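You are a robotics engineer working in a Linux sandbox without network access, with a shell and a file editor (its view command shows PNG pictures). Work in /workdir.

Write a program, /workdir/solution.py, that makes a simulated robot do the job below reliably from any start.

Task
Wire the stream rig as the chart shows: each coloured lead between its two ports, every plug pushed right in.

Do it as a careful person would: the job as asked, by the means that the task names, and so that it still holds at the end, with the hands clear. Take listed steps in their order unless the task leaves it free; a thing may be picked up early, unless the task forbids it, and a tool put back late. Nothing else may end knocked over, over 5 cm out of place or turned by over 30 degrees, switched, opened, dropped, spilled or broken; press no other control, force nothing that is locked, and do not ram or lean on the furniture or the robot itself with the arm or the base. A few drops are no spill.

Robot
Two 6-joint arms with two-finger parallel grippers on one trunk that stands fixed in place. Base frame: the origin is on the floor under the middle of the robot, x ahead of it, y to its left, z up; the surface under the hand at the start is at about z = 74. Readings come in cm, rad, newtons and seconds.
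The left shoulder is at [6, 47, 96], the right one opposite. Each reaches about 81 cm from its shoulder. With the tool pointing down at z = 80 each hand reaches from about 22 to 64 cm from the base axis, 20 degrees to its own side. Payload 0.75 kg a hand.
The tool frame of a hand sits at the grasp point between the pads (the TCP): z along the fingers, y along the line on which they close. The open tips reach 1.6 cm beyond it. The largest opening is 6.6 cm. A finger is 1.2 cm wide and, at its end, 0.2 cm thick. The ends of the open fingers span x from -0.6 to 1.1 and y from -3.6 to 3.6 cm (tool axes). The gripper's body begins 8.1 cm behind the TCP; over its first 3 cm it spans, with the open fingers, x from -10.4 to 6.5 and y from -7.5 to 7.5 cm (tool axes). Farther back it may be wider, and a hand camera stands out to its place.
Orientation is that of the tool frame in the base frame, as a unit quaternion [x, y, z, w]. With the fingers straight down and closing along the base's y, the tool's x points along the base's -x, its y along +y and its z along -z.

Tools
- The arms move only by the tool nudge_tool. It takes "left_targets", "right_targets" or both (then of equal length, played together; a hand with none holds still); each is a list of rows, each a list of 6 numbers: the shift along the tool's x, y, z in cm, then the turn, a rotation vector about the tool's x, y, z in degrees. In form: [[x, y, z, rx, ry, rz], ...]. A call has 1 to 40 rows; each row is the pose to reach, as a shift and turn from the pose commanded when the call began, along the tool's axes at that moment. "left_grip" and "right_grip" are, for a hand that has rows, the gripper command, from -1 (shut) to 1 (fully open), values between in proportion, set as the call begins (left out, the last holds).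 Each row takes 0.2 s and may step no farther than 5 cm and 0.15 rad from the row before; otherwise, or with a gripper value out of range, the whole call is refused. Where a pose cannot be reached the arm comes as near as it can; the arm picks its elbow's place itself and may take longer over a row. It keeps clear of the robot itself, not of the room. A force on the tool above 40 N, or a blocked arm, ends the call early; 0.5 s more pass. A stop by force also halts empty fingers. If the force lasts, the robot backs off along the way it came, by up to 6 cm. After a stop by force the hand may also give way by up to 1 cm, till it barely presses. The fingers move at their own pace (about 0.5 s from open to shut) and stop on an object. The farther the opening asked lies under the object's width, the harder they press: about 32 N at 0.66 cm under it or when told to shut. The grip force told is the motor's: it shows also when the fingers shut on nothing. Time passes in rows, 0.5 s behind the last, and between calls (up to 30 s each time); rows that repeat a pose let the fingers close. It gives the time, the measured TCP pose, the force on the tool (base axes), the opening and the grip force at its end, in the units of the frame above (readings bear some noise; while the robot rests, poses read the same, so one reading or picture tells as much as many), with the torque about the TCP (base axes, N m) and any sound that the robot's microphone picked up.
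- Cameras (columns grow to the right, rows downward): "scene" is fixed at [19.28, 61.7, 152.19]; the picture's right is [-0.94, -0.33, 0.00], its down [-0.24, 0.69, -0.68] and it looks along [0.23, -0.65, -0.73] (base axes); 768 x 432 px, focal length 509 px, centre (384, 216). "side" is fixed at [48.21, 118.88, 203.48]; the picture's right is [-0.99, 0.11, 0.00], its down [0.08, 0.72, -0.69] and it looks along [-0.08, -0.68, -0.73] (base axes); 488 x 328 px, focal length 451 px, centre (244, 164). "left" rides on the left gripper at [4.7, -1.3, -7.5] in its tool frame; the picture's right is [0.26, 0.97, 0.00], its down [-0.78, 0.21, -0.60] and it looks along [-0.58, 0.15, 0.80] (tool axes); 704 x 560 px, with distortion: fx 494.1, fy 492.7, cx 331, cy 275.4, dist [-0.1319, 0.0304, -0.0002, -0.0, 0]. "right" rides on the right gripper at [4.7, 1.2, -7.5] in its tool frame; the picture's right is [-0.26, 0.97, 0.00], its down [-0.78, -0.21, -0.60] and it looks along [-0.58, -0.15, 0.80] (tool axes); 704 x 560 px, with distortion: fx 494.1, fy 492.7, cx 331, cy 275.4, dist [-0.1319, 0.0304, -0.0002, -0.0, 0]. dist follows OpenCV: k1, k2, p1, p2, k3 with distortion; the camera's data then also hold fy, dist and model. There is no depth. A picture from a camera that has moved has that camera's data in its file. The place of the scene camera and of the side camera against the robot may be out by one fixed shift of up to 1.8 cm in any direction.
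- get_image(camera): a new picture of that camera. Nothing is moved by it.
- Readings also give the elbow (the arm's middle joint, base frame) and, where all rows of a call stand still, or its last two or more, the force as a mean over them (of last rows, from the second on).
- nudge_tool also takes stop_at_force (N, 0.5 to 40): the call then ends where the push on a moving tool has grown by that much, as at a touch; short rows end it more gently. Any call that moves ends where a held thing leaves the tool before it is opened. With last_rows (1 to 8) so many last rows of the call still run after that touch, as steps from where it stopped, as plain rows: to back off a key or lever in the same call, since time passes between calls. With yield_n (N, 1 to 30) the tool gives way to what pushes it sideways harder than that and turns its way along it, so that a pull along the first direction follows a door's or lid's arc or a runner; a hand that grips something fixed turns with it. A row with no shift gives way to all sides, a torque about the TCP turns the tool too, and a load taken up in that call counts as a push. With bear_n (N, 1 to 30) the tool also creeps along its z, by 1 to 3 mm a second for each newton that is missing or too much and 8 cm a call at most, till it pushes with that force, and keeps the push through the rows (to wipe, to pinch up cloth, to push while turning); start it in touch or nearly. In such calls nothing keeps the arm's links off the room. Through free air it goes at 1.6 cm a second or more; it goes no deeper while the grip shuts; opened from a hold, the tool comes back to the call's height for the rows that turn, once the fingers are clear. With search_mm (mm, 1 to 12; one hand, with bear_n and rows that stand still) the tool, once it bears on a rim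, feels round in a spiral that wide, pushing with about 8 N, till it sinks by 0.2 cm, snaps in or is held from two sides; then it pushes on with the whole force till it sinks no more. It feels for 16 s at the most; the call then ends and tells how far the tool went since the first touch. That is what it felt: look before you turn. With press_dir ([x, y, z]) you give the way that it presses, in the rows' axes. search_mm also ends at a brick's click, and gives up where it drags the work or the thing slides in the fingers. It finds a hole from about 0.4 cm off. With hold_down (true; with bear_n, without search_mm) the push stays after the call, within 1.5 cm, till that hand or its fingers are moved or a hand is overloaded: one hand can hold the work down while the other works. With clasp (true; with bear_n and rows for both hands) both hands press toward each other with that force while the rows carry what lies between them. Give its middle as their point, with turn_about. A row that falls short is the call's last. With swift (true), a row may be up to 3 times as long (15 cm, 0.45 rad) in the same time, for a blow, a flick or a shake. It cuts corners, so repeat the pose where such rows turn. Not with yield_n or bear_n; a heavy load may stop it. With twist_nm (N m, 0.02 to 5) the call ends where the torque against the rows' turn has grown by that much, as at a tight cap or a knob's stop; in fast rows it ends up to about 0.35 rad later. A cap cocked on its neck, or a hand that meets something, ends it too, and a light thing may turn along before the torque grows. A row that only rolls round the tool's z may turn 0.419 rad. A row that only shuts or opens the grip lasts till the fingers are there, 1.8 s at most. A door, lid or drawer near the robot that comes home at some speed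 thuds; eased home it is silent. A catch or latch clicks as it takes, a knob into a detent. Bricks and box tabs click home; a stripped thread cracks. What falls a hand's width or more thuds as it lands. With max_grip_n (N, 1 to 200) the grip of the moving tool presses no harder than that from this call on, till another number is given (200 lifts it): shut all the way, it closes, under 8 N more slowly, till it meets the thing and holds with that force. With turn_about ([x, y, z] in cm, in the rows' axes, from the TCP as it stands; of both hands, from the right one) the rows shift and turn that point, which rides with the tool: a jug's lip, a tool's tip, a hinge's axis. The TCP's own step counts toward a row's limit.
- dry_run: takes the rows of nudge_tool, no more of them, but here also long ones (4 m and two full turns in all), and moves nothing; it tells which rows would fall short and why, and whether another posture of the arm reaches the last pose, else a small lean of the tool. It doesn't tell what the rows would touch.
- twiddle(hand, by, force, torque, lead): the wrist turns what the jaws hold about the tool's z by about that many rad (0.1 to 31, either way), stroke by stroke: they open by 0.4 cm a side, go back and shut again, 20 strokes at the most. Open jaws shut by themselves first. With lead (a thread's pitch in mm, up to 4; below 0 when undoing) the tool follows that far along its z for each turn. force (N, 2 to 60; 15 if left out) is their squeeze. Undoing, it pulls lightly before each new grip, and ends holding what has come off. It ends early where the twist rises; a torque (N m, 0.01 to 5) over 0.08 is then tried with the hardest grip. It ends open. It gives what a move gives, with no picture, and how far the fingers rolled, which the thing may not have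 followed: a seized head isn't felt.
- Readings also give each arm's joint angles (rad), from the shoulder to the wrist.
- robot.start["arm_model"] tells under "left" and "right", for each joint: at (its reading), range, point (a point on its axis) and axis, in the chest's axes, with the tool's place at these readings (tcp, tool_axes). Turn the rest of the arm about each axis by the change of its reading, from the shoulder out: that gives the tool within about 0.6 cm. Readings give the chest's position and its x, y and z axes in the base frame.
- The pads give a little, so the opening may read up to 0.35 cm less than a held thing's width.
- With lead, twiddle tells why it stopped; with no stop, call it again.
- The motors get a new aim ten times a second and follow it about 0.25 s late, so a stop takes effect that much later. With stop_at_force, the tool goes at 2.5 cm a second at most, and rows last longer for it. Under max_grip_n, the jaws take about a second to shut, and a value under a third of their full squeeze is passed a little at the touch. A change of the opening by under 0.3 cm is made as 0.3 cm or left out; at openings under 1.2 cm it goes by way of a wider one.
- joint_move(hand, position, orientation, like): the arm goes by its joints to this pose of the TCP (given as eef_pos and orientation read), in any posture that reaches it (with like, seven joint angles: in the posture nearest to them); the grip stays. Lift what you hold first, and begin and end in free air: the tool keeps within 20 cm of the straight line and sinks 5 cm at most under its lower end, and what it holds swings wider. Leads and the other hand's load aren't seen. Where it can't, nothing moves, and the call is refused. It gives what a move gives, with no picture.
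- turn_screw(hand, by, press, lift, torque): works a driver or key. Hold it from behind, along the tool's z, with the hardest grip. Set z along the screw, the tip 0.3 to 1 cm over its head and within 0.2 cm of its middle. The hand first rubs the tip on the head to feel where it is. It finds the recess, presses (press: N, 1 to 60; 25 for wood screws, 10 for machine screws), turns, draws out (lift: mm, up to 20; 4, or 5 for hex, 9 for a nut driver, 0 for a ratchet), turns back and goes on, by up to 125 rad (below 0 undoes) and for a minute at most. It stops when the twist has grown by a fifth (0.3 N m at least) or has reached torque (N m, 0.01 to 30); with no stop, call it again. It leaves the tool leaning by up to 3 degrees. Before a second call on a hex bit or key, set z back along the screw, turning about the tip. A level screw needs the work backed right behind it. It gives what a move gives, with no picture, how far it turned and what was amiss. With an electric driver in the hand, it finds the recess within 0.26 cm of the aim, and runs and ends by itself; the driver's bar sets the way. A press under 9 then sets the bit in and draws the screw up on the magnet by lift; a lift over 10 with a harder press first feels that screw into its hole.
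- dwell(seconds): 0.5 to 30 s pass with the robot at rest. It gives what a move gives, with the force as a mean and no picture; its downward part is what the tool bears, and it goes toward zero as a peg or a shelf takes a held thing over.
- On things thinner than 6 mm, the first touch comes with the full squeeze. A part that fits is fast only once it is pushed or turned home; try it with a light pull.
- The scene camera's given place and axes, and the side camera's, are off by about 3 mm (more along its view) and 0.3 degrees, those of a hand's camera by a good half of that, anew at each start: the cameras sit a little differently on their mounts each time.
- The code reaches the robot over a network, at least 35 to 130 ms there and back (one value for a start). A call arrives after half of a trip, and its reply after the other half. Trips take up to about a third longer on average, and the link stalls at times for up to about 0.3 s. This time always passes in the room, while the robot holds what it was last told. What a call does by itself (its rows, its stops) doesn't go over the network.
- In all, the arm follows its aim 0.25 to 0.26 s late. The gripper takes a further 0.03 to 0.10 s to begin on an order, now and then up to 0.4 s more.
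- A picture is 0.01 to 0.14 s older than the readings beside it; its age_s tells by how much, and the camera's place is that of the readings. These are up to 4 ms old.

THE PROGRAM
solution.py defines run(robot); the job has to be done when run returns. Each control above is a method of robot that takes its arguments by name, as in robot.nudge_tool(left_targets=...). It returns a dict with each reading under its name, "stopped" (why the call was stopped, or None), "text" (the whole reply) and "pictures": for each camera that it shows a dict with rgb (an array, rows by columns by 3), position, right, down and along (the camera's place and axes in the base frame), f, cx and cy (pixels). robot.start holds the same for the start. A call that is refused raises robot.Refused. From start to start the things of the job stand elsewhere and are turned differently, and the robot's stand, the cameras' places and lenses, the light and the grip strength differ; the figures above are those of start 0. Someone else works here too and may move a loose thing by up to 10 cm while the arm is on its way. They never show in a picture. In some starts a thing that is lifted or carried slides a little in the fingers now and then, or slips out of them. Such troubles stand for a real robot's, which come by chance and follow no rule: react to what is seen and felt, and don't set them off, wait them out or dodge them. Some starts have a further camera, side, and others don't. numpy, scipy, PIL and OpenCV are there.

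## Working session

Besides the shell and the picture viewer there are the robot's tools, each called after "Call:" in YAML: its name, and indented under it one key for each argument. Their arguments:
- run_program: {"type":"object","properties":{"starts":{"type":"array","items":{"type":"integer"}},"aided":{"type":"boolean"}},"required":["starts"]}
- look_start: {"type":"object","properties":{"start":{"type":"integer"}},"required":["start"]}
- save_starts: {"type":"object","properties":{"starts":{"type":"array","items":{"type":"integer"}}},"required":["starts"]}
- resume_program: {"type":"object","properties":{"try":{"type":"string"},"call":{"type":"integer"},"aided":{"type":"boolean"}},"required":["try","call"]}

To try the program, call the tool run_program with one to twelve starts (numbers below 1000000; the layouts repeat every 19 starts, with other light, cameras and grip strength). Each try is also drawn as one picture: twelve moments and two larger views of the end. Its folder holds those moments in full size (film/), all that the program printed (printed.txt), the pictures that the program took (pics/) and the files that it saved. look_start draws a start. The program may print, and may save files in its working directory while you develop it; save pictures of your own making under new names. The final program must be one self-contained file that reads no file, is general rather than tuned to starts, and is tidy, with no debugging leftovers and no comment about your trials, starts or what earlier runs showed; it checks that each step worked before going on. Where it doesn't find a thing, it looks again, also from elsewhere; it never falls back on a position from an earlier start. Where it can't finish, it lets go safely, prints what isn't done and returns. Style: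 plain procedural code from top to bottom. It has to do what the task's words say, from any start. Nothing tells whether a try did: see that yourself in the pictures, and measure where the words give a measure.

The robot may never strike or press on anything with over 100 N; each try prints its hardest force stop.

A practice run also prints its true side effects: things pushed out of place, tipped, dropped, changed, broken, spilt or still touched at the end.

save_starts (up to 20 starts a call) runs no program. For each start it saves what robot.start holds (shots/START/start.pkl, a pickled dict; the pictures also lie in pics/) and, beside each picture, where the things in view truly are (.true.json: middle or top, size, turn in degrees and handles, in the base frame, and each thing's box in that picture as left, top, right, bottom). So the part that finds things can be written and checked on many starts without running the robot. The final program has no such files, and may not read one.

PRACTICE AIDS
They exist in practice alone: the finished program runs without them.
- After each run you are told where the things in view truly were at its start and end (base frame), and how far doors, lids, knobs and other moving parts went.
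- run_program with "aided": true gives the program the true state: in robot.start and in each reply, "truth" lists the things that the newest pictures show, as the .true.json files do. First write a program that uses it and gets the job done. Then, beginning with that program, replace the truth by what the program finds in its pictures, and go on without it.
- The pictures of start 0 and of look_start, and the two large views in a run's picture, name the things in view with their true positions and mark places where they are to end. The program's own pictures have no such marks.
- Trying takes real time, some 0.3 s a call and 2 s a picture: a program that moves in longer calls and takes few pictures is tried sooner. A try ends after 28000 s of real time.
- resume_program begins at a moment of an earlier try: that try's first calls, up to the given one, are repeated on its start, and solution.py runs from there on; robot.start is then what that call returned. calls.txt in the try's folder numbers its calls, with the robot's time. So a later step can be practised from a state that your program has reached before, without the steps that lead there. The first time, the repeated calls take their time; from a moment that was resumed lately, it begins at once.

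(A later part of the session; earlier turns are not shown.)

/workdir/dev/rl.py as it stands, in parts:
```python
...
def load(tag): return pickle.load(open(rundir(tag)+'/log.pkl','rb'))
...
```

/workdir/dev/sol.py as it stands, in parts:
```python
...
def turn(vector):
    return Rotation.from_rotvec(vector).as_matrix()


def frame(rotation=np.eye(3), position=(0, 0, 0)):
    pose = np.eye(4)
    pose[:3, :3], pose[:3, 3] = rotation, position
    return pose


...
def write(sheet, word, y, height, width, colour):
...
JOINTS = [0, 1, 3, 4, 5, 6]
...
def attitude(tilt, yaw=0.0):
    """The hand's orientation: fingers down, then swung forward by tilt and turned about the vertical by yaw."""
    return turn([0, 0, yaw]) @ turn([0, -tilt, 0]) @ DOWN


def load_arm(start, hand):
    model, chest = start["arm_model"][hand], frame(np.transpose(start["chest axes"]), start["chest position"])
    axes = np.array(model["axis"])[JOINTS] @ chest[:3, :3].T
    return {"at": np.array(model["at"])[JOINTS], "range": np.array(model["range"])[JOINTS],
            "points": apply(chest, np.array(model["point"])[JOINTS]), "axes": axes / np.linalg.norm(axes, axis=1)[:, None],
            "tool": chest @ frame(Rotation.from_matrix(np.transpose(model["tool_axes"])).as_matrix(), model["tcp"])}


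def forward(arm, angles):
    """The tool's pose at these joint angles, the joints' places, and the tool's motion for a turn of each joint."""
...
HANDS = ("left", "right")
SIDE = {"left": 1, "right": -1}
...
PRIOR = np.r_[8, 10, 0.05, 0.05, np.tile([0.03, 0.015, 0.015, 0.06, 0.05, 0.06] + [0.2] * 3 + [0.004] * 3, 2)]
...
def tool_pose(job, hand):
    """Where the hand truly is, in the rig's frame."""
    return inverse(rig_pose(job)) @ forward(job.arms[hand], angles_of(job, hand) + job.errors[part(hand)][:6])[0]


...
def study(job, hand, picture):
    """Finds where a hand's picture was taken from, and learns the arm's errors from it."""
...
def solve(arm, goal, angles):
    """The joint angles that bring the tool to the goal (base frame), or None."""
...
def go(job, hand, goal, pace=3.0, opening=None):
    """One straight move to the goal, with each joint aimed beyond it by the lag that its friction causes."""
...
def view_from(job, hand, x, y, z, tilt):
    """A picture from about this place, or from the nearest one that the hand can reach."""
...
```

View /workdir/view/a.png

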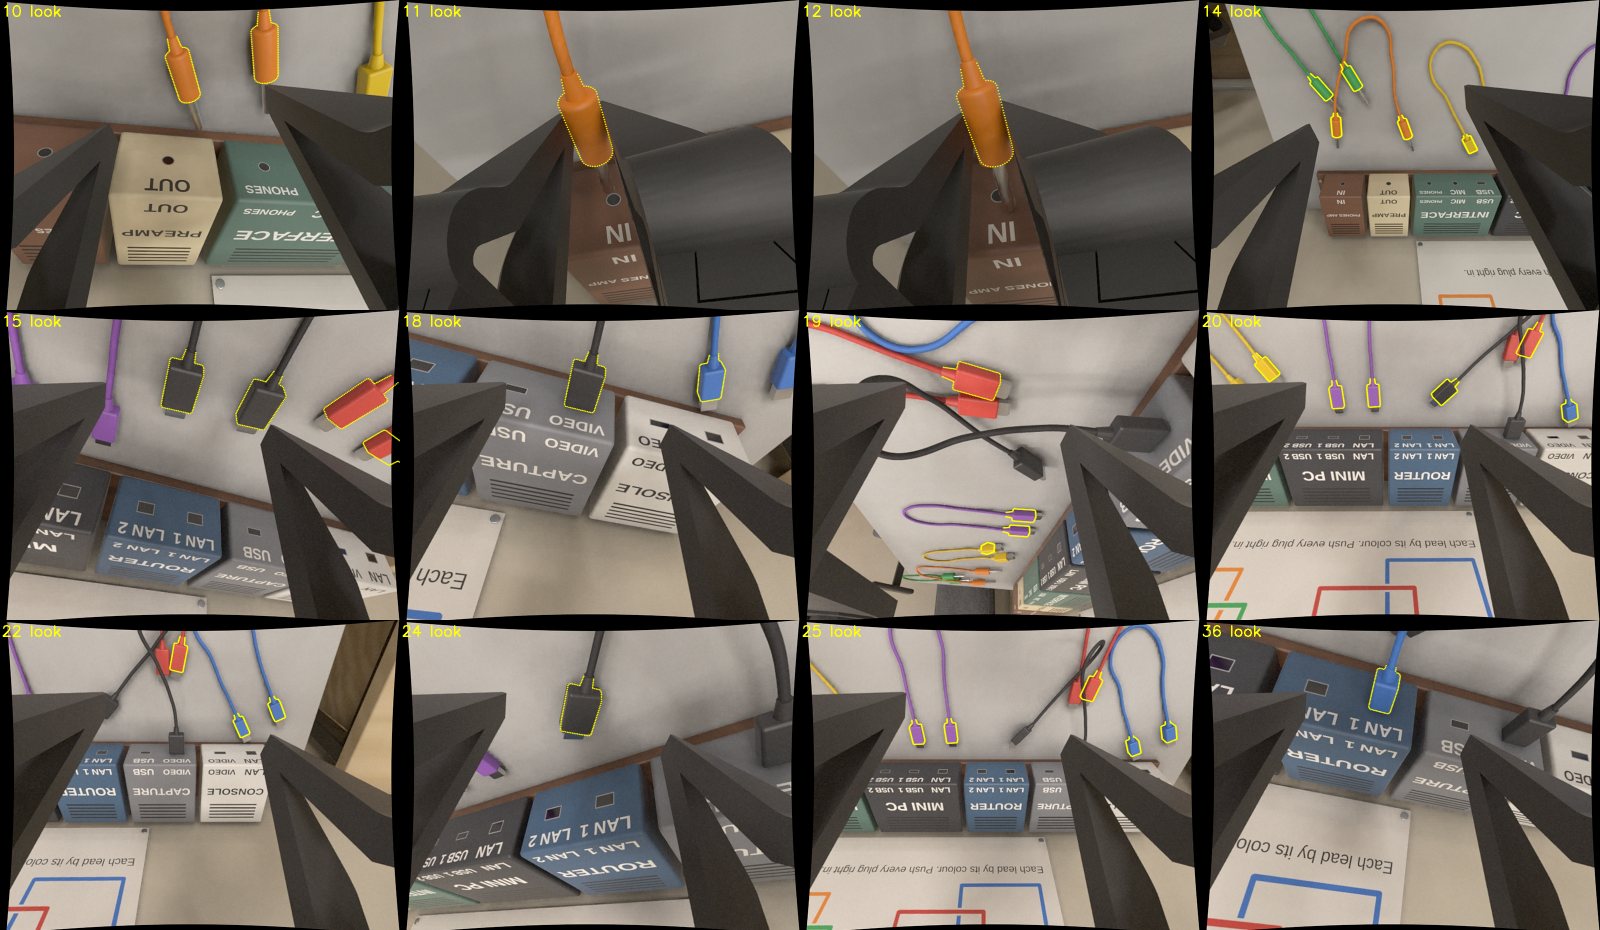

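```bash
cd /workdir; nproc; free -g | head -2; ls runs/012_start17 runs/012_start17/film | head -40; head -c 1500 runs/012_start17/calls.txt; echo; tail -n 3 runs/012_start17/calls.txt | cut -c1-600; ls dev
```

```text
2
               total        used        free      shared  buff/cache   available
Mem:               3           0           3           0           0           3
runs/012_start17:
calls.txt
film
film.png
log.pkl
pics
printed.txt
solution.py
trace.txt

runs/012_start17/film:
00_0s.png
01_17s.png
02_44s.png
03_76s.png
04_101s.png
05_131s.png
06_157s.png
07_219s.png
08_257s.png
09_305s.png
10_394s.png
11_437s.png
1 5.5 s nudge_tool
2 6.7 s nudge_tool
3 6.8 s get_image
4 9.2 s nudge_tool
5 9.3 s get_image
6 12.1 s nudge_tool
7 12.2 s get_image
8 14.8 s nudge_tool
9 14.9 s get_image
10 17.3 s nudge_tool
11 19.5 s nudge_tool
12 19.6 s get_image
13 22.1 s nudge_tool
14 22.2 s get_image
15 24.9 s nudge_tool
16 25.1 s get_image
17 27.6 s nudge_tool
18 27.7 s get_image
19 33.0 s nudge_tool
20 33.1 s get_image
21 34.8 s nudge_tool
22 35.6 s nudge_tool
23 36.9 s nudge_tool
24 37.7 s nudge_tool
25 38.7 s nudge_tool
26 40.3 s nudge_tool
27 41.9 s nudge_tool
28 43.1 s nudge_tool
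29 43.2 s get_image
30 44.3 s nudge_tool
31 45.1 s nudge_tool
32 45.9 s nudge_tool
33 47.1 s nudge_tool
34 64.7 s nudge_tool
35 64.8 s get_image
36 66.0 s nudge_tool
37 66.1 s get_image
38 67.8 s nudge_tool
39 69.2 s nudge_tool
40 70.0 s nudge_tool
41 71.8 s nudge_tool
42 73.0 s nudge_tool
43 74.0 s nudge_tool
44 75.8 s nudge_tool
45 76.0 s get_image
46 78.3 s nudge_tool
47 80.7 s nudge_tool
48 80.8 s get_image
49 82.6 s nudge_tool
50 83.8 s nudge_tool
51 84.8 s nudge_tool
52 85.8 s nudge_tool
53 87.4 s nudge_tool
54 89.8 s nudge_tool
55 91.1 s nudge_tool
56 91.2 s get_image
57 92.3 s nudge_tool
58 93.3 s nudge_tool
59 101.2 s nudge_tool
60 101.3 s get_image
61 102.5 s nudge_tool
62 103.7 s nudge_tool
63 104.5 s nudge_tool
64 105.3 s nudge_tool
65 105.4 s get_image
66 109.5 s nudge_tool
67 109.6 s get_image
68 113.8 s nudge_tool
69 114.6 s nudge_tool
70 115.4 s nudge_tool
71 116.5 s nudge_tool
72 117.6 s nudge_tool
73 118
261 421.1 s nudge_tool
262 422.3 s nudge_tool
263 437.3 s nudge_tool
__pycache__
arm.py
ba0.pkl
cal4.pkl
cal8.pkl
core.py
dbg.py
fing.py
letters.pkl
lib.py
m_003_start0.pkl
meas.py
mont.py
p_003_start0.pkl
plug.py
rl.py
sfm.py
sfm2.py
show.py
sol.py
startviews.pkl
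t_cal.py
t_chart.py
t_col.py
t_cov.py
t_fit.py
t_fr.py
t_fr2.py
t_ik.py
t_loc.py
t_plan.py
t_shape.py
t_tip.py
t_top.py
tex0.png
tex1.png
tex2.png
words.py
words2.py
```

```bash
cd /workdir; cat > dev/exp1.py <<'EOF'

import pickle
def run(robot):
    job = SimpleNamespace(robot=robot, reading=robot.start, arms={hand: load_arm(robot.start, hand) for hand in HANDS},
                          lag={hand: np.zeros(6) for hand in HANDS}, errors=np.zeros(28), doubt=np.diag(PRIOR ** 2), sightings=[])
    LOG = [("start", None, None, {}, {k: v for k, v in robot.start.items() if k != "pictures"})]
    tag = ["cal"]
    raw = nudge
    def logged(job, hand, rows, opening=None, **k):
        r = raw(job, hand, rows, opening, **k)
        LOG.append((tag[0], hand, rows, k, {k: v for k, v in job.reading.items() if k != "pictures"}))
        return r
    globals()["nudge"] = logged
    def step(hand, d, n=1, still=0):
        R = tool_pose(job, hand)[:3, :3]
        s = R.T @ np.array(d, float)
        logged(job, hand, [(np.r_[s, 0, 0, 0] * min(k, n) / n).tolist() for k in range(1, n + 1 + still)])
    try:
        for hand in HANDS:
            study(job, hand, robot.start["pictures"][hand])
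        for hand, ys in (("left", ((33, 15), (14, 25), (0, 40))), ("right", ((-30, 12), (-12, 30)))):
            view_from(job, hand, -18, 12 * SIDE[hand], 29, 0)
            view_from(job, hand, -15, 5 * SIDE[hand], 14, 35)
            for y, tilt in ys:
                tag[0] = f"{y} go"
                go(job, hand, frame(attitude(np.radians(tilt)), [-9, y, 6.5]))
                tag[0] = f"{y} x"
                for d in (-1.5, 1, 1, 0.5, 0.5, 0.3, 0.3, 0.2, 0.1, 0.1, 0.05, 0.05, 0.05, 0.05):
                    step(hand, [d, 0, 0], 2, 2)
                tag[0] = f"{y} back"
                for d in (-0.2,) * 4 + (-0.4,) * 4:
                    step(hand, [d, 0, 0], 1, 2)
                tag[0] = f"{y} yz"
                for d in ((2.5, 0, 0), (0.3, 0, .1), (0.3, 0, -.1), (0.3, .1, 0), (0.3, -.1, 0), (0, 0, .5), (0, 0, .5), (0, 0, .5), (0, 0, -.5), (0, 0, -.5), (0, 0, -.5), (-2, 0, 0)):
                    step(hand, d, 2, 2)
            tag[0] = "cal"
    finally:
        pickle.dump((LOG, job.errors), open("exp.pkl", "wb"))
EOF
cat dev/sol.py dev/exp1.py > solution.py
```

```text
(no output)
```

Call:
run_program:
  starts: [17,3]

```text
start 17: the program ran to its end; ended at 260 s after 186 calls; force stops 0; side effects: none; picture: runs/013_start17/film.png
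truly, at the start (base frame, cm): blue lead middle [41.1, 33.5, 74.3]; blue plug middle [48.9, 40.8, 74.7], turned -61.0 degrees; blue plug middle [51.4, 36.2, 74.7], turned -61.0 degrees; red lead middle [31.7, 26.9, 74.3]; red plug middle [42.1, 27.0, 74.5], turned -102.0 degrees; red plug middle [40.9, 22.0, 74.5], turned -104.0 degrees; black lead middle [33.8, 12.7, 74.3]; black plug middle [43.2, 16.6, 74.6], turned -83.0 degrees; black plug middle [43.9, 11.4, 74.6], turned -83.0 degrees; purple lead middle [39.0, 4.3, 74.3]; purple plug middle [48.9, 7.3, 74.5], turned -87.0 degrees; purple plug middle [49.2, 2.1, 74.5], turned -87.0 degrees; yellow lead middle [38.2, -13.8, 74.3]; yellow plug middle [45.5, -6.4, 74.7], turned -59.0 degrees; yellow plug middle [48.2, -10.8, 74.7], turned -59.0 degrees; orange lead middle [39.1, -24.6, 74.3]
truly, at the end (base frame, cm): blue lead middle [41.1, 33.5, 74.3]; blue plug middle [48.9, 40.8, 74.7], turned -61.0 degrees; blue plug middle [51.4, 36.2, 74.7], turned -61.0 degrees; red lead middle [31.7, 26.9, 74.3]; red plug middle [42.1, 27.0, 74.5], turned -102.0 degrees; red plug middle [40.9, 22.0, 74.5], turned -104.0 degrees; black lead middle [33.8, 12.7, 74.3]; black plug middle [43.2, 16.6, 74.6], turned -83.0 degrees; black plug middle [43.9, 11.4, 74.6], turned -83.0 degrees; purple lead middle [39.0, 4.3, 74.3]; purple plug middle [48.9, 7.3, 74.5], turned -87.0 degrees; purple plug middle [49.2, 2.1, 74.5], turned -87.0 degrees; yellow lead middle [38.2, -13.8, 74.3]; yellow plug middle [45.5, -6.4, 74.7], turned -59.0 degrees; yellow plug middle [48.2, -10.8, 74.7], turned -59.0 degrees; orange lead middle [39.1, -24.6, 74.3]

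start 3: the program ran to its end; ended at 255 s after 186 calls; force stops 0; side effects: none; picture: runs/013_start3/film.png
truly, at the start (base frame, cm): blue lead middle [34.9, 37.3, 74.3]; blue plug middle [45.3, 34.6, 74.7], turned -118.0 degrees; blue plug middle [42.8, 30.0, 74.7], turned -118.0 degrees; red lead middle [33.3, 17.5, 74.3]; red plug middle [43.5, 19.4, 74.5], turned -94.0 degrees; red plug middle [43.1, 14.2, 74.5], turned -94.0 degrees; black lead middle [26.1, 9.2, 74.4]; black plug middle [36.5, 10.1, 74.6], turned -100.0 degrees; black plug middle [35.1, 4.1, 74.7], turned -105.0 degrees; purple lead middle [36.1, 3.9, 74.3]; purple plug middle [46.5, 4.3, 74.5], turned -102.0 degrees; purple plug middle [45.4, -0.8, 74.5], turned -102.0 degrees; yellow lead middle [33.6, -4.3, 74.3]; yellow plug middle [43.8, -6.4, 74.7], turned -116.0 degrees; yellow plug middle [41.6, -11.1, 74.7], turned -116.0 degrees; orange lead middle [28.6, -20.6, 74.3]
truly, at the end (base frame, cm): blue lead middle [34.9, 37.3, 74.3]; blue plug middle [45.3, 34.6, 74.7], turned -118.0 degrees; blue plug middle [42.8, 30.0, 74.7], turned -118.0 degrees; red lead middle [33.3, 17.5, 74.3]; red plug middle [43.5, 19.4, 74.5], turned -94.0 degrees; red plug middle [43.1, 14.2, 74.5], turned -94.0 degrees; black lead middle [26.1, 9.2, 74.4]; black plug middle [36.5, 10.1, 74.6], turned -100.0 degrees; black plug middle [35.1, 4.1, 74.7], turned -105.0 degrees; purple lead middle [36.1, 3.9, 74.3]; purple plug middle [46.5, 4.3, 74.5], turned -102.0 degrees; purple plug middle [45.4, -0.8, 74.5], turned -102.0 degrees; yellow lead middle [33.6, -4.3, 74.3]; yellow plug middle [43.8, -6.4, 74.7], turned -116.0 degrees; yellow plug middle [41.6, -11.1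, 74.7], turned -116.0 degrees; orange lead middle [28.6, -20.6, 74.3]
```

```bash
cd /workdir; ls -l --time-style=full-iso runs/013_start17/exp.pkl runs/013_start3/exp.pkl runs/013_start*/solution.py; cat > dev/a1.py <<'EOF'
import sys,pickle; sys.path.insert(0,'/workdir/dev')
from sol import *
np.set_printoptions(precision=1,suppress=True,linewidth=220)
def rp(r,h): return frame(Rotation.from_quat(r[f"{h}_orientation"]).as_matrix(), r[f"{h}_eef_pos"])
def parse(path):
    LOG,err=pickle.load(open(path,'rb')); st=LOG[0][4]
    arms={h:load_arm(st,h) for h in HANDS}; C={h:rp(st,h) for h in HANDS}; out=[]
    for tag,h,rows,k,r in LOG[1:]:
        row=np.array(rows[-1]); C[h]=C[h]@frame(turn(np.radians(row[3:])),row[:3])
        if r['stopped']: C[h]=rp(r,h)
        qj=np.array(r[f"{h}_joint angles"])[JOINTS]
        q=solve(arms[h],rp(r,h),qj); qc=solve(arms[h],C[h],q); J=forward(arms[h],q)[2]
        tau=J.T@np.r_[np.array(r[h+'_contact_force'])/100,r[h+'_ft_torque']]
        out.append(dict(tag=tag,h=h,q=q,qc=qc,qj=qj,tau=tau,J=J,r=r,row=row,C=C[h],P=rp(r,h)))
    return out
if __name__=='__main__':
    out=parse(sys.argv[1]); prev={}
    for o in out[int(sys.argv[2]):int(sys.argv[3])]:
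        p=prev.get(o['h'],o); prev[o['h']]=o
        print(f"{o['tag']:9s}",o['h'][0],'dcmd',(o['qc']-p['qc'])*1000,'lag',(o['qc']-o['q'])*1000,'tau',o['tau'].round(1), 'miss mm',10*((o['P']-p['P'])-(o['C']-p['C']))[:3,3])
EOF
python3 dev/a1.py runs/013_start17/exp.pkl 0 76
```

```text
-rw-r--r-- 1 agent agent 411980 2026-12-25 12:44:24.950407430 +0000 runs/013_start17/exp.pkl
-rw-r--r-- 1 agent agent  52459 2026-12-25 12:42:28.143296863 +0000 runs/013_start17/solution.py
-rw-r--r-- 1 agent agent 411985 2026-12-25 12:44:20.103735079 +0000 runs/013_start3/exp.pkl
-rw-r--r-- 1 agent agent  52459 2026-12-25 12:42:28.494558602 +0000 runs/013_start3/solution.py
cal       r dcmd [0. 0. 0. 0. 0. 0.] lag [  7.6  -5.3  -1.2 -17.2  -0.2   9.8] tau [ 0.1  0.  -1.7  0.1 -1.   0. ] miss mm [0. 0. 0.]
cal       l dcmd [0. 0. 0. 0. 0. 0.] lag [ -5.9   1.3  -7.2   3.2   0.5 -11.1] tau [-0.2  0.7  2.1 -0.2  1.4  0. ] miss mm [0. 0. 0.]
cal       l dcmd [ 200.8  114.3  464.3 -721.1 -908.7  698.4] lag [  0.6  13.8   0.7 -13.6  -8.8   1.9] tau [ 0.1 -1.1 -0.7 -0.1 -0.   0. ] miss mm [1.9 0.9 7.5]
33 go     l dcmd [-694.8  -88.   331.8  535.8 -179.3 -798.3] lag [ -2.7   1.4   6.6 -17.    4.8   9.6] tau [ 0.1 -0.6  0.3  0.   0.2 -0. ] miss mm [ 3.  -4.6 -3.7]
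33 x      l dcmd [ 13.8 -33.6  57.2 -14.7 -21.5  28.3] lag [  3.1 -21.3  11.1 -29.8   0.3  21.8] tau [-0.4  0.8 -1.2 -0.1 -0.7  0. ] miss mm [-2.1  2.2 -8.3]
33 x      l dcmd [ -9.2  21.8 -38.2  10.1  14.9 -19.2] lag [ -7.4   0.8  -8.3 -18.4   8.1   7.3] tau [ 0.2  0.4  1.9  0.   0.9 -0.1] miss mm [-3.9 -2.3  4.4]
33 x      l dcmd [ -8.9  22.2 -38.7   9.5  15.1 -18.3] lag [ -8.7   5.2 -10.5 -19.9   8.2   7.2] tau [-0.   0.3  2.1  0.   1.  -0. ] miss mm [-0.4 -0.7  1.2]
33 x      l dcmd [ -4.3  11.2 -19.6   4.5   7.8  -8.7] lag [ -5.7   2.4  -7.6 -21.8   8.4  13.6] tau [ 0.4  0.1  1.7  0.1  0.8 -0.1] miss mm [ 1.1  0.7 -0.4]
33 x      l dcmd [ -4.2  11.3 -19.8   4.4   7.9  -8.5] lag [ -3.3   0.9  -5.4 -26.    8.6  17.3] tau [ 0.4  0.2  2.1  0.1  1.  -0. ] miss mm [ 0.8  0.3 -0.1]
33 x      l dcmd [ -2.5   6.7 -11.9   2.3   4.8  -4.7] lag [ -3.9   1.6  -6.4 -22.1   8.   13.7] tau [ 0.2 -0.2  1.5  0.   0.8 -0.1] miss mm [-0.3  0.3  0.1]
33 x      l dcmd [ -2.4   6.8 -12.    2.6   4.9  -5.1] lag [ -5.5   4.2  -6.5 -23.3   3.5  13.2] tau [ 0.3  0.2  2.   0.1  1.  -0.1] miss mm [-0.7 -0.5  0.9]
33 x      l dcmd [-1.6  4.6 -8.1  1.7  3.3 -3.3] lag [ -4.3   4.9 -10.  -21.4   8.2  12.4] tau [-0.1  0.1  1.8 -0.1  0.9 -0.1] miss mm [-0.2  0.6 -0.4]
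33 x      l dcmd [-0.8  2.2 -4.   0.7  1.6 -1.5] lag [ -4.8   1.6  -4.5 -23.4   4.1  13.8] tau [-0.3 -0.1  1.7 -0.1  0.9 -0. ] miss mm [ 0.8 -0.6 -0.2]
33 x      l dcmd [-0.8  2.3 -4.   0.9  1.7 -1.7] lag [ -5.3   1.9  -3.1 -23.4   2.3  13.4] tau [-0.2  0.1  1.5 -0.1  0.7 -0.1] miss mm [ 0.2 -0.3  0.4]
33 x      l dcmd [-0.4  1.1 -2.   0.4  0.8 -0.8] lag [ -5.    3.   -4.6 -23.4   2.7  13.7] tau [ 0.2  0.1  1.6  0.   0.8 -0.1] miss mm [-0.3  0.2  0.1]
33 x      l dcmd [-0.4  1.1 -2.   0.5  0.8 -0.9] lag [ -5.4   2.7  -4.  -21.2  -0.2  11.6] tau [ 0.3  0.7  2.   0.1  0.9 -0. ] miss mm [-0.3  0.2 -0.1]
33 x      l dcmd [-0.4  1.1 -2.   0.4  0.8 -0.8] lag [ -4.1   2.3  -1.8 -24.1   0.7  15.3] tau [ 0.2 -0.1  0.7 -0.   0.3 -0.1] miss mm [ 1.  -0.1  0.4]
33 x      l dcmd [-0.4  1.1 -2.   0.4  0.8 -0.8] lag [ -3.3   3.1  -3.1 -24.4   1.3  16.2] tau [ 0.2 -0.   0.5  0.   0.2 -0. ] miss mm [-0.2  0.4  0. ]
33 back   l dcmd [ 1.6 -4.6  8.1 -1.5 -3.4  3. ] lag [ -1.6  -1.2   4.4 -25.9  -1.8  19.4] tau [-0.1 -0.5 -1.  -0.1 -0.5 -0. ] miss mm [ 1.9  0.1 -0. ]
33 back   l dcmd [ 1.6 -4.6  8.1 -1.7 -3.3  3.3] lag [ -0.6  -6.4   4.7 -25.   -1.2  19.5] tau [ 0.1 -0.8 -1.7  0.  -0.6  0. ] miss mm [-0.4  0.7 -2.1]
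33 back   l dcmd [ 1.6 -4.5  8.  -1.7 -3.2  3.3] lag [  2.   -9.7   9.7 -30.9  -3.7  23.1] tau [-0.  -0.  -1.3  0.  -0.7  0.1] miss mm [ 1.1  0.3 -0.3]
33 back   l dcmd [ 1.6 -4.6  8.1 -1.7 -3.4  3.4] lag [  1.2 -14.3   7.4 -26.8   0.4  16.7] tau [-0.1 -0.  -1.5 -0.  -0.8  0.1] miss mm [-0.8  0.3 -2.3]
33 back   l dcmd [ 3.2 -8.9 15.9 -3.3 -6.4  6.5] lag [  1.6 -21.1   7.3 -27.2   0.9  17.2] tau [-0.3  0.5 -1.8 -0.1 -1.   0. ] miss mm [-0.9  0.5 -2.8]
33 back   l dcmd [ 3.2 -8.9 15.9 -3.5 -6.6  6.7] lag [  0.4 -20.6   9.4 -24.1  -2.6  13.9] tau [-0.4  0.5 -1.9 -0.1 -1.   0.1] miss mm [ 0.3 -0.2  0.7]
33 back   l dcmd [ 3.3 -8.9 15.8 -3.6 -6.5  6.9] lag [  1.7 -19.9   7.3 -24.7  -0.9  15.6] tau [-0.2  0.3 -2.  -0.  -1.   0.1] miss mm [-0.3  0.6 -0.1]
33 back   l dcmd [ 3.4 -8.8 15.7 -3.7 -6.4  7.1] lag [  2.3 -22.3  10.8 -25.6  -1.9  17.1] tau [-0.1  0.8 -1.7  0.  -1.   0.1] miss mm [ 0.9 -0.1 -0.1]
33 yz     l dcmd [-20.   55.7 -99.9  21.5  41.4 -41.5] lag [ -6.6   1.8  -4.8 -17.2   4.9   7. ] tau [ 0.3  0.2  1.7  0.1  0.8 -0.1] miss mm [-2.1 -2.8  6.4]
33 yz     l dcmd [ -2.2   4.6 -12.8   3.    7.9  -5.3] lag [ -7.    1.4  -4.2 -20.3   5.5   8.9] tau [ 0.  -0.   1.9  0.   1.  -0. ] miss mm [ 0.1 -0.6 -0. ]
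33 yz     l dcmd [ -2.3   9.2 -11.8   1.6   2.3  -3.8] lag [ -6.2   2.3  -6.  -22.    4.7  11.1] tau [ 0.   0.1  1.7  0.   0.8 -0. ] miss mm [-0.7  0.4 -0.1]
33 yz     l dcmd [ -4.6   6.2 -11.2   3.2   4.4  -7.6] lag [ -5.1   2.7  -5.8 -22.5   4.   12.5] tau [ 0.3 -0.2  1.6  0.1  0.9 -0. ] miss mm [0.2 0.4 0.2]
33 yz     l dcmd [  0.2   7.7 -13.8   1.3   6.   -1.4] lag [ -4.3   3.   -4.6 -22.4   2.5  11.2] tau [-0.2  0.3  2.1 -0.1  1.1 -0.1] miss mm [0.3 0.3 0.4]
33 yz     l dcmd [  0.3 -10.9  -2.9   3.   13.7  -3.4] lag [ -3.5  -7.6  -2.6 -24.7   1.3  15.4] tau [ 0.3  0.8  2.   0.   0.8 -0.1] miss mm [-1.   0.4 -4.3]
33 yz     l dcmd [  0.3 -10.9  -2.9   2.8  13.7  -3.1] lag [ -3.5 -18.8  -1.5 -21.8   2.2  14.6] tau [ 0.5  1.1  0.4  0.1 -0.1 -0. ] miss mm [-0.8  0.5 -4.6]
33 yz     l dcmd [  0.2 -10.9  -3.    2.7  13.8  -3. ] lag [ -2.4 -25.1  -2.2 -21.    3.   12.5] tau [-0.2  2.   1.2 -0.1  0.1 -0.1] miss mm [-0.8  0.8 -3. ]
33 yz     l dcmd [ -0.2  10.9   2.9  -2.6 -13.7   3. ] lag [ -2.4 -14.1   2.5 -25.6  -3.6  19.1] tau [-0.1  1.3  0.7  0.   0.1  0. ] miss mm [ 1.9 -1.   5.8]
33 yz     l dcmd [ -0.2  11.    2.8  -2.8 -13.7   3.1] lag [ -3.1  -2.5   5.5 -26.8  -5.4  20.1] tau [-0.2 -0.1  0.  -0.   0.2  0. ] miss mm [ 2.3 -1.1  5.9]
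33 yz     l dcmd [ -0.3  11.    2.8  -2.9 -13.7   3.3] lag [ -3.8   4.5   7.2 -25.   -6.1  12.6] tau [-0.6 -0.7 -0.2 -0.1  0.2  0. ] miss mm [ 1.6 -0.5  3.6]
33 yz     l dcmd [ 15.  -46.2  82.  -15.5 -33.7  30.5] lag [  0.2 -20.1   9.8 -28.4  -4.6  17. ] tau [-0.1  0.6 -1.5  0.1 -0.9  0.1] miss mm [ -1.9   2.2 -10. ]
14 go     l dcmd [ 470.3  180.3 -240.2 -420.3   97.2  780.6] lag [ -0.1  15.3 -15.3 -15.5   8.3  10.9] tau [-0.4 -0.   1.8  0.2  1.   0.1] miss mm [-2.3  2.7  9.2]
14 x      l dcmd [ 25.  -25.4  48.9 -21.9  -9.3  48.2] lag [  3.3 -12.1   5.9 -14.3   1.4   9.9] tau [-0.2  0.4 -1.5 -0.2 -0.8  0.1] miss mm [ 3.3  0.  -7.5]
14 x      l dcmd [-16.7  16.8 -32.7  14.8   6.3 -32.4] lag [ -0.3   3.6  -1.2 -12.9   5.1   9.8] tau [ 0.   0.5  2.3  0.3  1.  -0. ] miss mm [-0.8 -1.9  5.8]
14 x      l dcmd [-16.3  17.3 -33.5  14.9   6.8 -32. ] lag [ -0.9   4.5  -1.8 -12.1   3.   11. ] tau [-0.6  0.2  1.9  0.1  1.  -0. ] miss mm [-0.3  0.2  0.3]
14 x      l dcmd [ -8.    8.9 -17.1   7.5   3.7 -15.9] lag [ -2.2   6.2  -1.5 -14.3   2.    9.8] tau [-0.6  0.1  1.9  0.1  1.  -0. ] miss mm [-0.4 -0.8  0.8]
14 x      l dcmd [ -7.8   9.  -17.5   7.6   4.  -15.8] lag [ -2.7   5.3  -0.4 -14.3   1.6   9.3] tau [-0.7  0.1  1.7  0.   1.  -0.1] miss mm [ 0.  -0.3 -0.2]
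14 x      l dcmd [ -4.6   5.5 -10.6   4.5   2.5  -9.4] lag [ -2.5   4.   -2.5 -12.    4.6   6.6] tau [-0.3  0.2  2.2  0.2  1.2 -0. ] miss mm [-0.2  0.3 -1.1]
14 x      l dcmd [ -4.6   5.5 -10.7   4.5   2.6  -9.3] lag [ -0.2   3.5  -3.3 -13.2   8.3   8.8] tau [-0.6 -0.1  1.6  0.1  1.   0. ] miss mm [ 0.6  0.4 -0.4]
14 x      l dcmd [-3.   3.7 -7.2  3.1  1.8 -6.3] lag [ -1.3   4.4  -4.5 -12.7   8.1   7.4] tau [-0.4  0.3  2.   0.1  1.  -0.1] miss mm [-0.5 -0.2  0.1]
14 x      l dcmd [-1.5  1.9 -3.6  1.5  0.9 -3.2] lag [ -2.7   4.8  -5.  -12.4   7.5   5.9] tau [-0.1 -0.   1.8  0.2  1.  -0. ] miss mm [-0.5 -0.4  0.1]
14 x      l dcmd [-1.5  1.9 -3.6  1.5  0.9 -3.2] lag [ -2.4   5.4  -2.9 -10.2   4.8   7.4] tau [-0.3  0.3  1.9  0.1  0.9 -0. ] miss mm [0.7 0.1 0.9]
14 x      l dcmd [-0.8  0.9 -1.8  0.8  0.4 -1.6] lag [ -2.7   5.6  -2.  -13.4   2.6   8.2] tau [-0.3  0.   1.7  0.1  0.9 -0. ] miss mm [-0.3 -0.1  0.1]
14 x      l dcmd [-0.7  0.9 -1.8  0.8  0.4 -1.6] lag [ -3.1   6.6  -2.3 -14.1   2.1  10.5] tau [-0.1  0.1  1.9  0.2  1.  -0. ] miss mm [-0.2 -0.2  0.4]
14 x      l dcmd [-0.7  0.9 -1.8  0.8  0.5 -1.6] lag [ -2.4   4.9   0.9 -15.3   1.   12.6] tau [ 0.1  0.   1.8  0.2  0.9 -0.1] miss mm [ 0.7 -0.2  0. ]
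14 x      l dcmd [-0.7  0.9 -1.8  0.8  0.5 -1.6] lag [ -3.    5.5   0.2 -15.    0.9  11.8] tau [-0.5  0.1  2.   0.1  1.2 -0. ] miss mm [-0.3 -0.1  0.1]
14 back   l dcmd [ 3.  -3.8  7.3 -3.  -1.9  6.2] lag [  0.7   1.9   6.7 -18.8   0.7  14.6] tau [-0.1 -0.7 -0.5 -0.  -0.1  0. ] miss mm [ 2.1  0.1 -0.1]
14 back   l dcmd [ 3.  -3.8  7.3 -2.9 -1.9  6.1] lag [  3.1  -2.7  15.3 -20.2  -3.9  17.6] tau [-0.2 -1.  -1.3 -0.2 -0.4  0. ] miss mm [ 2.   0.1 -0.1]
14 back   l dcmd [ 3.  -3.7  7.2 -3.  -1.8  6.2] lag [  4.5  -6.3  17.8 -21.   -5.3  17.8] tau [-0.1 -0.7 -1.3 -0.1 -0.5  0.1] miss mm [ 0.5  0.6 -1.2]
14 back   l dcmd [ 3.  -3.7  7.2 -3.1 -1.7  6.4] lag [  3.8  -9.6  13.1 -15.7  -3.3   9.4] tau [ 0.9 -0.6 -1.5  0.1 -0.8  0.1] miss mm [-1.2  1.2 -2.7]
14 back   l dcmd [ 6.1 -7.4 14.4 -6.2 -3.5 12.8] lag [  4.4 -16.7  11.5 -17.2  -1.2  11.5] tau [ 0.3  0.6 -1.1 -0.  -0.7  0. ] miss mm [-1.1  1.  -4. ]
14 back   l dcmd [ 6.2 -7.1 13.9 -6.1 -3.2 12.6] lag [  7.8 -22.3   9.  -16.1   2.6  14.1] tau [ 0.6  0.7 -2.1 -0.1 -1.4  0. ] miss mm [ 0.1  2.  -3.3]
14 back   l dcmd [ 6.3 -7.1 13.9 -6.1 -3.2 12.8] lag [  4.  -23.6  15.  -19.1  -2.4  16.4] tau [ 0.5  0.8 -1.7 -0.  -1.2  0.1] miss mm [-0.3 -2.2  0.8]
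14 back   l dcmd [ 6.4 -7.  13.7 -6.1 -3.1 12.9] lag [  5.3 -22.3  12.3 -17.3  -2.3  16.1] tau [ 0.3  0.8 -1.9 -0.1 -1.2  0.1] miss mm [-0.   1.1  0. ]
14 yz     l dcmd [-38.4  45.1 -88.8  38.5  21.6 -79.5] lag [ -0.3   3.2   1.8 -15.    2.1  12. ] tau [-0.3  0.   2.1  0.1  1.2 -0.1] miss mm [-1.  -3.2 10. ]
14 yz     l dcmd [ -4.4   3.7 -11.5   6.1   4.9 -11.3] lag [ -2.8   5.5  -1.  -14.    1.5   8.8] tau [-0.4  0.   1.9  0.1  1.1 -0.1] miss mm [-1.2 -0.4  0.4]
14 yz     l dcmd [ -4.4   7.8 -10.8   3.1   0.9  -7.4] lag [ -3.7   4.5   0.3 -13.9   0.9   7.9] tau [-0.1  0.3  1.6  0.1  0.8 -0.1] miss mm [-0.1 -0.5 -0.2]
14 yz     l dcmd [-6.   4.  -8.   4.   1.  -9.8] lag [ -3.5   4.4   1.2 -14.6   0.1   8.8] tau [-0.3  0.1  1.9  0.1  1.1 -0. ] miss mm [ 0.2 -0.1  0.2]
14 yz     l dcmd [ -2.7   7.7 -14.9   5.2   5.1  -8.7] lag [ -1.5   5.1  -1.4 -16.4   1.2   9.6] tau [-0.2  0.9  2.4  0.2  1.2 -0. ] miss mm [-0.1  1.1 -0.4]
14 yz     l dcmd [ 0.2 -9.8 -2.   7.1 10.3 -8.9] lag [  0.6  -3.8  -0.3 -15.2   4.3  13. ] tau [-0.3  0.7  1.8  0.2  0.8 -0. ] miss mm [ 0.3  1.1 -4.2]
14 yz     l dcmd [ 0.2 -9.6 -2.2  7.1 10.5 -9. ] lag [  0.5 -12.4  -1.9 -11.9   3.3   8.9] tau [ 0.1  1.1  0.  -0.  -0.4 -0.1] miss mm [-1.2  1.6 -4.8]
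14 yz     l dcmd [ 0.2 -9.6 -2.2  6.8 10.4 -8.6] lag [  1.1 -21.4  -2.8 -13.2   3.    8.8] tau [-0.5  2.2  1.6  0.1  0.3 -0.1] miss mm [-1.2  1.3 -5. ]
14 yz     l dcmd [ -0.2   9.8   1.9  -6.7 -10.3   8.5] lag [  0.5 -11.7   1.9 -13.9  -5.4  10.8] tau [0.2 0.9 0.5 0.2 0.1 0. ] miss mm [ 1.3 -0.9  6.1]
14 yz     l dcmd [ -0.2   9.8   1.8  -6.8 -10.3   8.7] lag [  0.8  -1.9   3.4 -16.4  -3.1  12.3] tau [-0.7  0.1  0.9  0.1  0.7  0.1] miss mm [ 1.6 -1.8  5.5]
14 yz     l dcmd [ -0.2   9.8   1.9  -7.1 -10.3   8.9] lag [  1.    2.9   5.9 -18.5  -4.1  15.4] tau [ 0.1 -0.4  0.9  0.2  0.7  0.1] miss mm [ 1.  -0.9  3.1]
14 yz     l dcmd [ 29.4 -38.3  74.3 -30.6 -19.3  62.2] lag [  3.9 -23.1  12.6 -15.7  -3.1  13.4] tau [ 0.1  0.7 -2.  -0.2 -1.3  0.1] miss mm [ -0.    2.4 -11.2]
0 go      l dcmd [ 283.9  223.9 -381.6 -317.4  204.1  423.8] lag [  1.3  -2.   11.3 -14.6  -3.9  20.5] tau [-0.8  0.4  2.1  0.4  1.4  0. ] miss mm [ 0.4 -2.2 10. ]
0 x       l dcmd [ 25.4 -22.6  45.7 -14.2   1.9  42. ] lag [  3.8 -26.   23.4  -7.   -4.1  12.2] tau [ 1.   0.1 -1.9 -0.2 -1.5  0. ] miss mm [ 2.1  0.8 -9.3]
0 x       l dcmd [-17.   15.  -30.3   9.3  -1.3 -27.8] lag [-2.1 -9.8  8.9 -2.2 -3.   5.4] tau [-1.   1.   2.   0.3  1.1 -0. ] miss mm [-3.1 -0.6  5.2]
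```

```bash
cd /workdir; cat > dev/a2.py <<'EOF'
from a1 import *
for path in sys.argv[1:]:
    out=parse(path)
    for h in HANDS:
        O=[o for o in out if o['h']==h]
        for y in dict.fromkeys(o['tag'].split()[0] for o in O if o['tag']!='cal'):
            X=[o for o in O if o['tag']==y+' x']; B=[o for o in O if o['tag']==y+' back']; Y=[o for o in O if o['tag']==y+' yz']
            f=np.mean([o['qc']-o['qj'] for o in X[3:9]+Y[1:5]],0); b=np.mean([o['qc']-o['qj'] for o in B[5:]+Y[-1:]],0)
            sd=np.std([o['qc']-o['qj'] for o in X[3:9]+Y[1:5]],0)
            ms=np.array([10*((o['P']-p['P'])-(o['C']-p['C']))[:3,3] for p,o in zip(X[2:],X[3:])])
            print(path[-14:-8],h[0],y,'play',(f-b)*500,'sd',sd*1000,'miss sd mm',ms.std(0).round(2),'F',np.mean([o['r'][h+'_contact_force'] for o in X[3:9]],0),np.std([o['r'][h+'_contact_force'] for o in X[3:9]],0), 'first',10*((X[2]['P']-X[1]['P'])-(X[2]['C']-X[1]['C']))[:3,3])
print(X[3]['r']['right_eef_pos'],X[3]['r']['right_orientation'],X[3]['r']['right_joint angles'], X[3]['r']['text'])
EOF
cd dev; python3 a2.py ../runs/013_start17/exp.pkl ../runs/013_start3/exp.pkl; cd ..
python3 - <<'EOF'
s=open('/workdir/dev/exp1.py').read()
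a=s.index("        for hand, ys in"); b=s.index("    finally:")
s=s[:a]+'''        for hand, ys in (("left", ((33, 35), (12, 35), (2, 40))), ("right", ((-28, 35), (-13, 35)))):
            view_from(job, hand, -18, 12 * SIDE[hand], 29, 0)
            view_from(job, hand, -15, 5 * SIDE[hand], 14, 35)
            for y, tilt in ys:
                tag[0] = f"{y} go"
                go(job, hand, frame(attitude(np.radians(tilt)), [-5, y, 9]), opening=0)
                go(job, hand, frame(attitude(np.radians(tilt)), [-5, y, 5]))
                go(job, hand, frame(attitude(np.radians(tilt)), [-3.2, y, 5]), 1)
                tag[0] = f"{y} x"
                for d in (0.5,) * 16:
                    step(hand, [d, 0, 0], 2, 2)
                    if np.linalg.norm(job.reading[hand + "_contact_force"]) > 25: break
                tag[0] = f"{y} back"
                step(hand, [-8, 0, 0], 8, 1)
                go(job, hand, frame(attitude(np.radians(tilt)), [-7, y, 9]))
            tag[0] = "cal"
'''+s[b:]
open('/workdir/dev/exp2.py','w').write(s)
EOF
cat dev/sol.py dev/exp2.py > solution.py
```

```text
tart17 l 33 play [-3.4 11.6 -7.7  2.9  3.8 -3.2] sd [1.1 1.1 1.7 0.5 2.  1. ] miss sd mm [0.6 0.4 0.4] F [-5.6  1.4  1.6] [0.5 0.6 0.3] first [-0.4 -0.7  1.2]
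tart17 l 14 play [-3.8 14.  -7.3  2.5  2.6 -4.2] sd [1.2 1.4 1.9 1.  2.2 1. ] miss sd mm [0.5 0.3 0.5] F [-4.6  4.8  1.7] [0.6 0.3 0.2] first [-0.3  0.2  0.3]
tart17 l 0 play [-3.  15.5 -6.5  2.6  0.2 -2.7] sd [1.  2.5 5.3 1.9 1.8 2.4] miss sd mm [0.5 0.9 0.3] F [-4.4  7.4  2. ] [0.4 0.6 0.5] first [0.1 0.2 5.4]
tart17 r -30 play [-3.6 13.6 -6.2  2.3  1.4 -3.3] sd [1.4 1.9 2.6 1.1 1.1 1.9] miss sd mm [0.7 0.6 0.5] F [-5.5 -2.7  1.2] [0.7 0.4 0.4] first [ 1.2 -0.3  2.5]
tart17 r -12 play [-2.1 15.6 -7.9  1.8  3.1 -2.9] sd [0.8 2.2 1.9 0.9 1.1 1.6] miss sd mm [0.7 0.5 0.3] F [-4.5 -6.   2.1] [0.5 0.5 0.4] first [1.2 2.3 5.4]
start3 l 33 play [-3.5 10.3 -6.   1.9  2.6 -3. ] sd [1.5 1.5 1.9 0.8 1.8 2.2] miss sd mm [0.6 0.3 0.8] F [-4.6  2.2  0.8] [0.7 0.5 0.3] first [ 1.  -0.6  0.1]
start3 l 14 play [-2.8 12.6 -7.1  2.   3.2 -2.9] sd [1.3 1.6 1.8 0.9 1.6 1. ] miss sd mm [0.5 0.7 0.5] F [-4.2  5.4  1.2] [0.5 0.4 0.3] first [ 0.3 -1.5  3.4]
start3 l 0 play [-1.8 13.2 -3.9  1.3 -1.6 -1.2] sd [1.2 3.3 5.3 1.4 1.3 1.6] miss sd mm [0.5 0.9 0.6] F [-4.2  8.4  1.8] [1.  0.6 0.4] first [ 1.   1.4 -0.8]
start3 r -30 play [-3.4 10.7 -7.2  2.8  4.5 -4.3] sd [1.7 1.5 1.7 0.6 2.1 1.9] miss sd mm [0.5 0.3 0.6] F [-4.6 -1.5  1. ] [0.4 0.3 0.3] first [-0.5  0.2 -0. ]
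start3 r -12 play [-2.5 13.2 -6.6  1.9  0.  -2.7] sd [0.8 1.  1.9 2.4 1.2 2.8] miss sd mm [0.8 0.5 0.4] F [-3.3 -3.8  2.2] [0.6 0.7 0.6] first [0.  1.  3.2]
[40.97, -16.41, 79.96] [0.033, 0.968, -0.012, 0.247] [0.89, 0.508, 0.0, 1.878, -0.777, 0.602, 1.576] clock: 214.9
left_eef_pos: [28.94, 38.01, 100.6]
left_orientation: [-0.027, 0.999, -0.025, -0.014]
left_contact_force: [0.5, -0.6, -0.9]
left_mean force: [0.34, -0.36, 0.03]
left_ft_torque: [0.03, -0.01, 0.0]
left_width: 6.59
left_grasp_force: 0.1
left_joint angles: [0.326, -0.349, 0.0, 2.11, 0.059, 1.389, 0.368]
left_elbow: [1.6, 48.51, 126.19]
right_eef_pos: [40.97, -16.41, 79.96]
right_orientation: [0.033, 0.968, -0.012, 0.247]
right_contact_force: [-3.3, -2.5, 3.1]
right_mean force: [-3.28, -3.4, 2.25]
right_ft_torque: [-0.16, -0.05, -0.09]
right_width: 6.59
right_grasp_force: 0.1
right_joint angles: [0.89, 0.508, 0.0, 1.878, -0.777, 0.602, 1.576]
right_elbow: [18.5, -31.6, 119.31]
right joints allow a turn about the tool's z of: [1.396, -4.538]
chest position: [0.01, 0.01, 95.99]
chest axes: [[1.0, 0.0, 0.0], [0.0, 1.0, 0.0], [0.0, 0.0, 1.0]]
```

Call:
run_program:
  starts: [17,8]

```text
start 17: the program ran to its end; ended at 100 s after 66 calls; force stops 0; side effects: none; picture: runs/014_start17/film.png
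truly, at the start (base frame, cm): blue lead middle [41.1, 33.5, 74.3]; blue plug middle [48.9, 40.8, 74.7], turned -61.0 degrees; blue plug middle [51.4, 36.2, 74.7], turned -61.0 degrees; red lead middle [31.7, 26.9, 74.3]; red plug middle [42.1, 27.0, 74.5], turned -102.0 degrees; red plug middle [40.9, 22.0, 74.5], turned -104.0 degrees; black lead middle [33.8, 12.7, 74.3]; black plug middle [43.2, 16.6, 74.6], turned -83.0 degrees; black plug middle [43.9, 11.4, 74.6], turned -83.0 degrees; purple lead middle [39.0, 4.3, 74.3]; purple plug middle [48.9, 7.3, 74.5], turned -87.0 degrees; purple plug middle [49.2, 2.1, 74.5], turned -87.0 degrees; yellow lead middle [38.2, -13.8, 74.3]; yellow plug middle [45.5, -6.4, 74.7], turned -59.0 degrees; yellow plug middle [48.2, -10.8, 74.7], turned -59.0 degrees; orange lead middle [39.1, -24.6, 74.3]
truly, at the end (base frame, cm): blue lead middle [41.1, 33.5, 74.3]; blue plug middle [48.9, 40.8, 74.7], turned -61.0 degrees; blue plug middle [51.4, 36.2, 74.7], turned -61.0 degrees; red lead middle [31.7, 26.9, 74.3]; red plug middle [42.1, 27.0, 74.5], turned -102.0 degrees; red plug middle [40.9, 22.0, 74.5], turned -104.0 degrees; black lead middle [33.8, 12.7, 74.3]; black plug middle [43.2, 16.6, 74.6], turned -83.0 degrees; black plug middle [43.9, 11.4, 74.6], turned -83.0 degrees; purple lead middle [39.0, 4.3, 74.3]; purple plug middle [48.9, 7.3, 74.5], turned -87.0 degrees; purple plug middle [49.2, 2.1, 74.5], turned -87.0 degrees; yellow lead middle [38.2, -13.8, 74.3]; yellow plug middle [45.5, -6.4, 74.7], turned -59.0 degrees; yellow plug middle [48.2, -10.8, 74.7], turned -59.0 degrees; orange lead middle [39.1, -24.6, 74.3]

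start 8: the program ran to its end; ended at 102 s after 68 calls; force stops 0; side effects: none; picture: runs/014_start8/film.png
truly, at the start (base frame, cm): blue lead middle [35.4, 29.9, 74.3]; blue plug middle [46.1, 29.6, 74.7], turned -106.0 degrees; blue plug middle [44.7, 24.6, 74.7], turned -106.0 degrees; red lead middle [34.2, 11.9, 74.3]; red plug middle [43.3, 16.7, 74.5], turned -75.0 degrees; red plug middle [44.6, 11.7, 74.5], turned -75.0 degrees; black lead middle [26.0, 2.8, 74.4]; black plug middle [34.9, 8.2, 74.6], turned -72.0 degrees; black plug middle [35.9, 3.5, 74.7], turned -70.0 degrees; purple lead middle [36.0, 3.6, 74.3]; purple plug middle [46.0, 6.7, 74.5], turned -87.0 degrees; purple plug middle [46.2, 1.5, 74.5], turned -87.0 degrees; yellow lead middle [33.9, -16.7, 74.3]; yellow plug middle [42.2, -10.3, 74.7], turned -66.0 degrees; yellow plug middle [44.3, -15.1, 74.7], turned -66.0 degrees; orange lead middle [31.6, -24.3, 74.3]
truly, at the end (base frame, cm): blue lead middle [35.4, 29.9, 74.3]; blue plug middle [46.1, 29.6, 74.7], turned -106.0 degrees; blue plug middle [44.7, 24.6, 74.7], turned -106.0 degrees; red lead middle [34.2, 11.9, 74.3]; red plug middle [43.3, 16.7, 74.5], turned -75.0 degrees; red plug middle [44.6, 11.7, 74.5], turned -75.0 degrees; black lead middle [26.0, 2.8, 74.4]; black plug middle [34.9, 8.2, 74.6], turned -72.0 degrees; black plug middle [35.9, 3.5, 74.7], turned -70.0 degrees; purple lead middle [36.0, 3.6, 74.3]; purple plug middle [46.0, 6.7, 74.5], turned -87.0 degrees; purple plug middle [46.2, 1.5, 74.5], turned -87.0 degrees; yellow lead middle [33.9, -16.7, 74.3]; yellow plug middle [42.2, -10.3, 74.7], turned -66.0 degrees; yellow plug middle [44.3, -15.1, 74.7], turned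 -66.0 degrees; orange lead middle [31.6, -24.3, 74.3]
```

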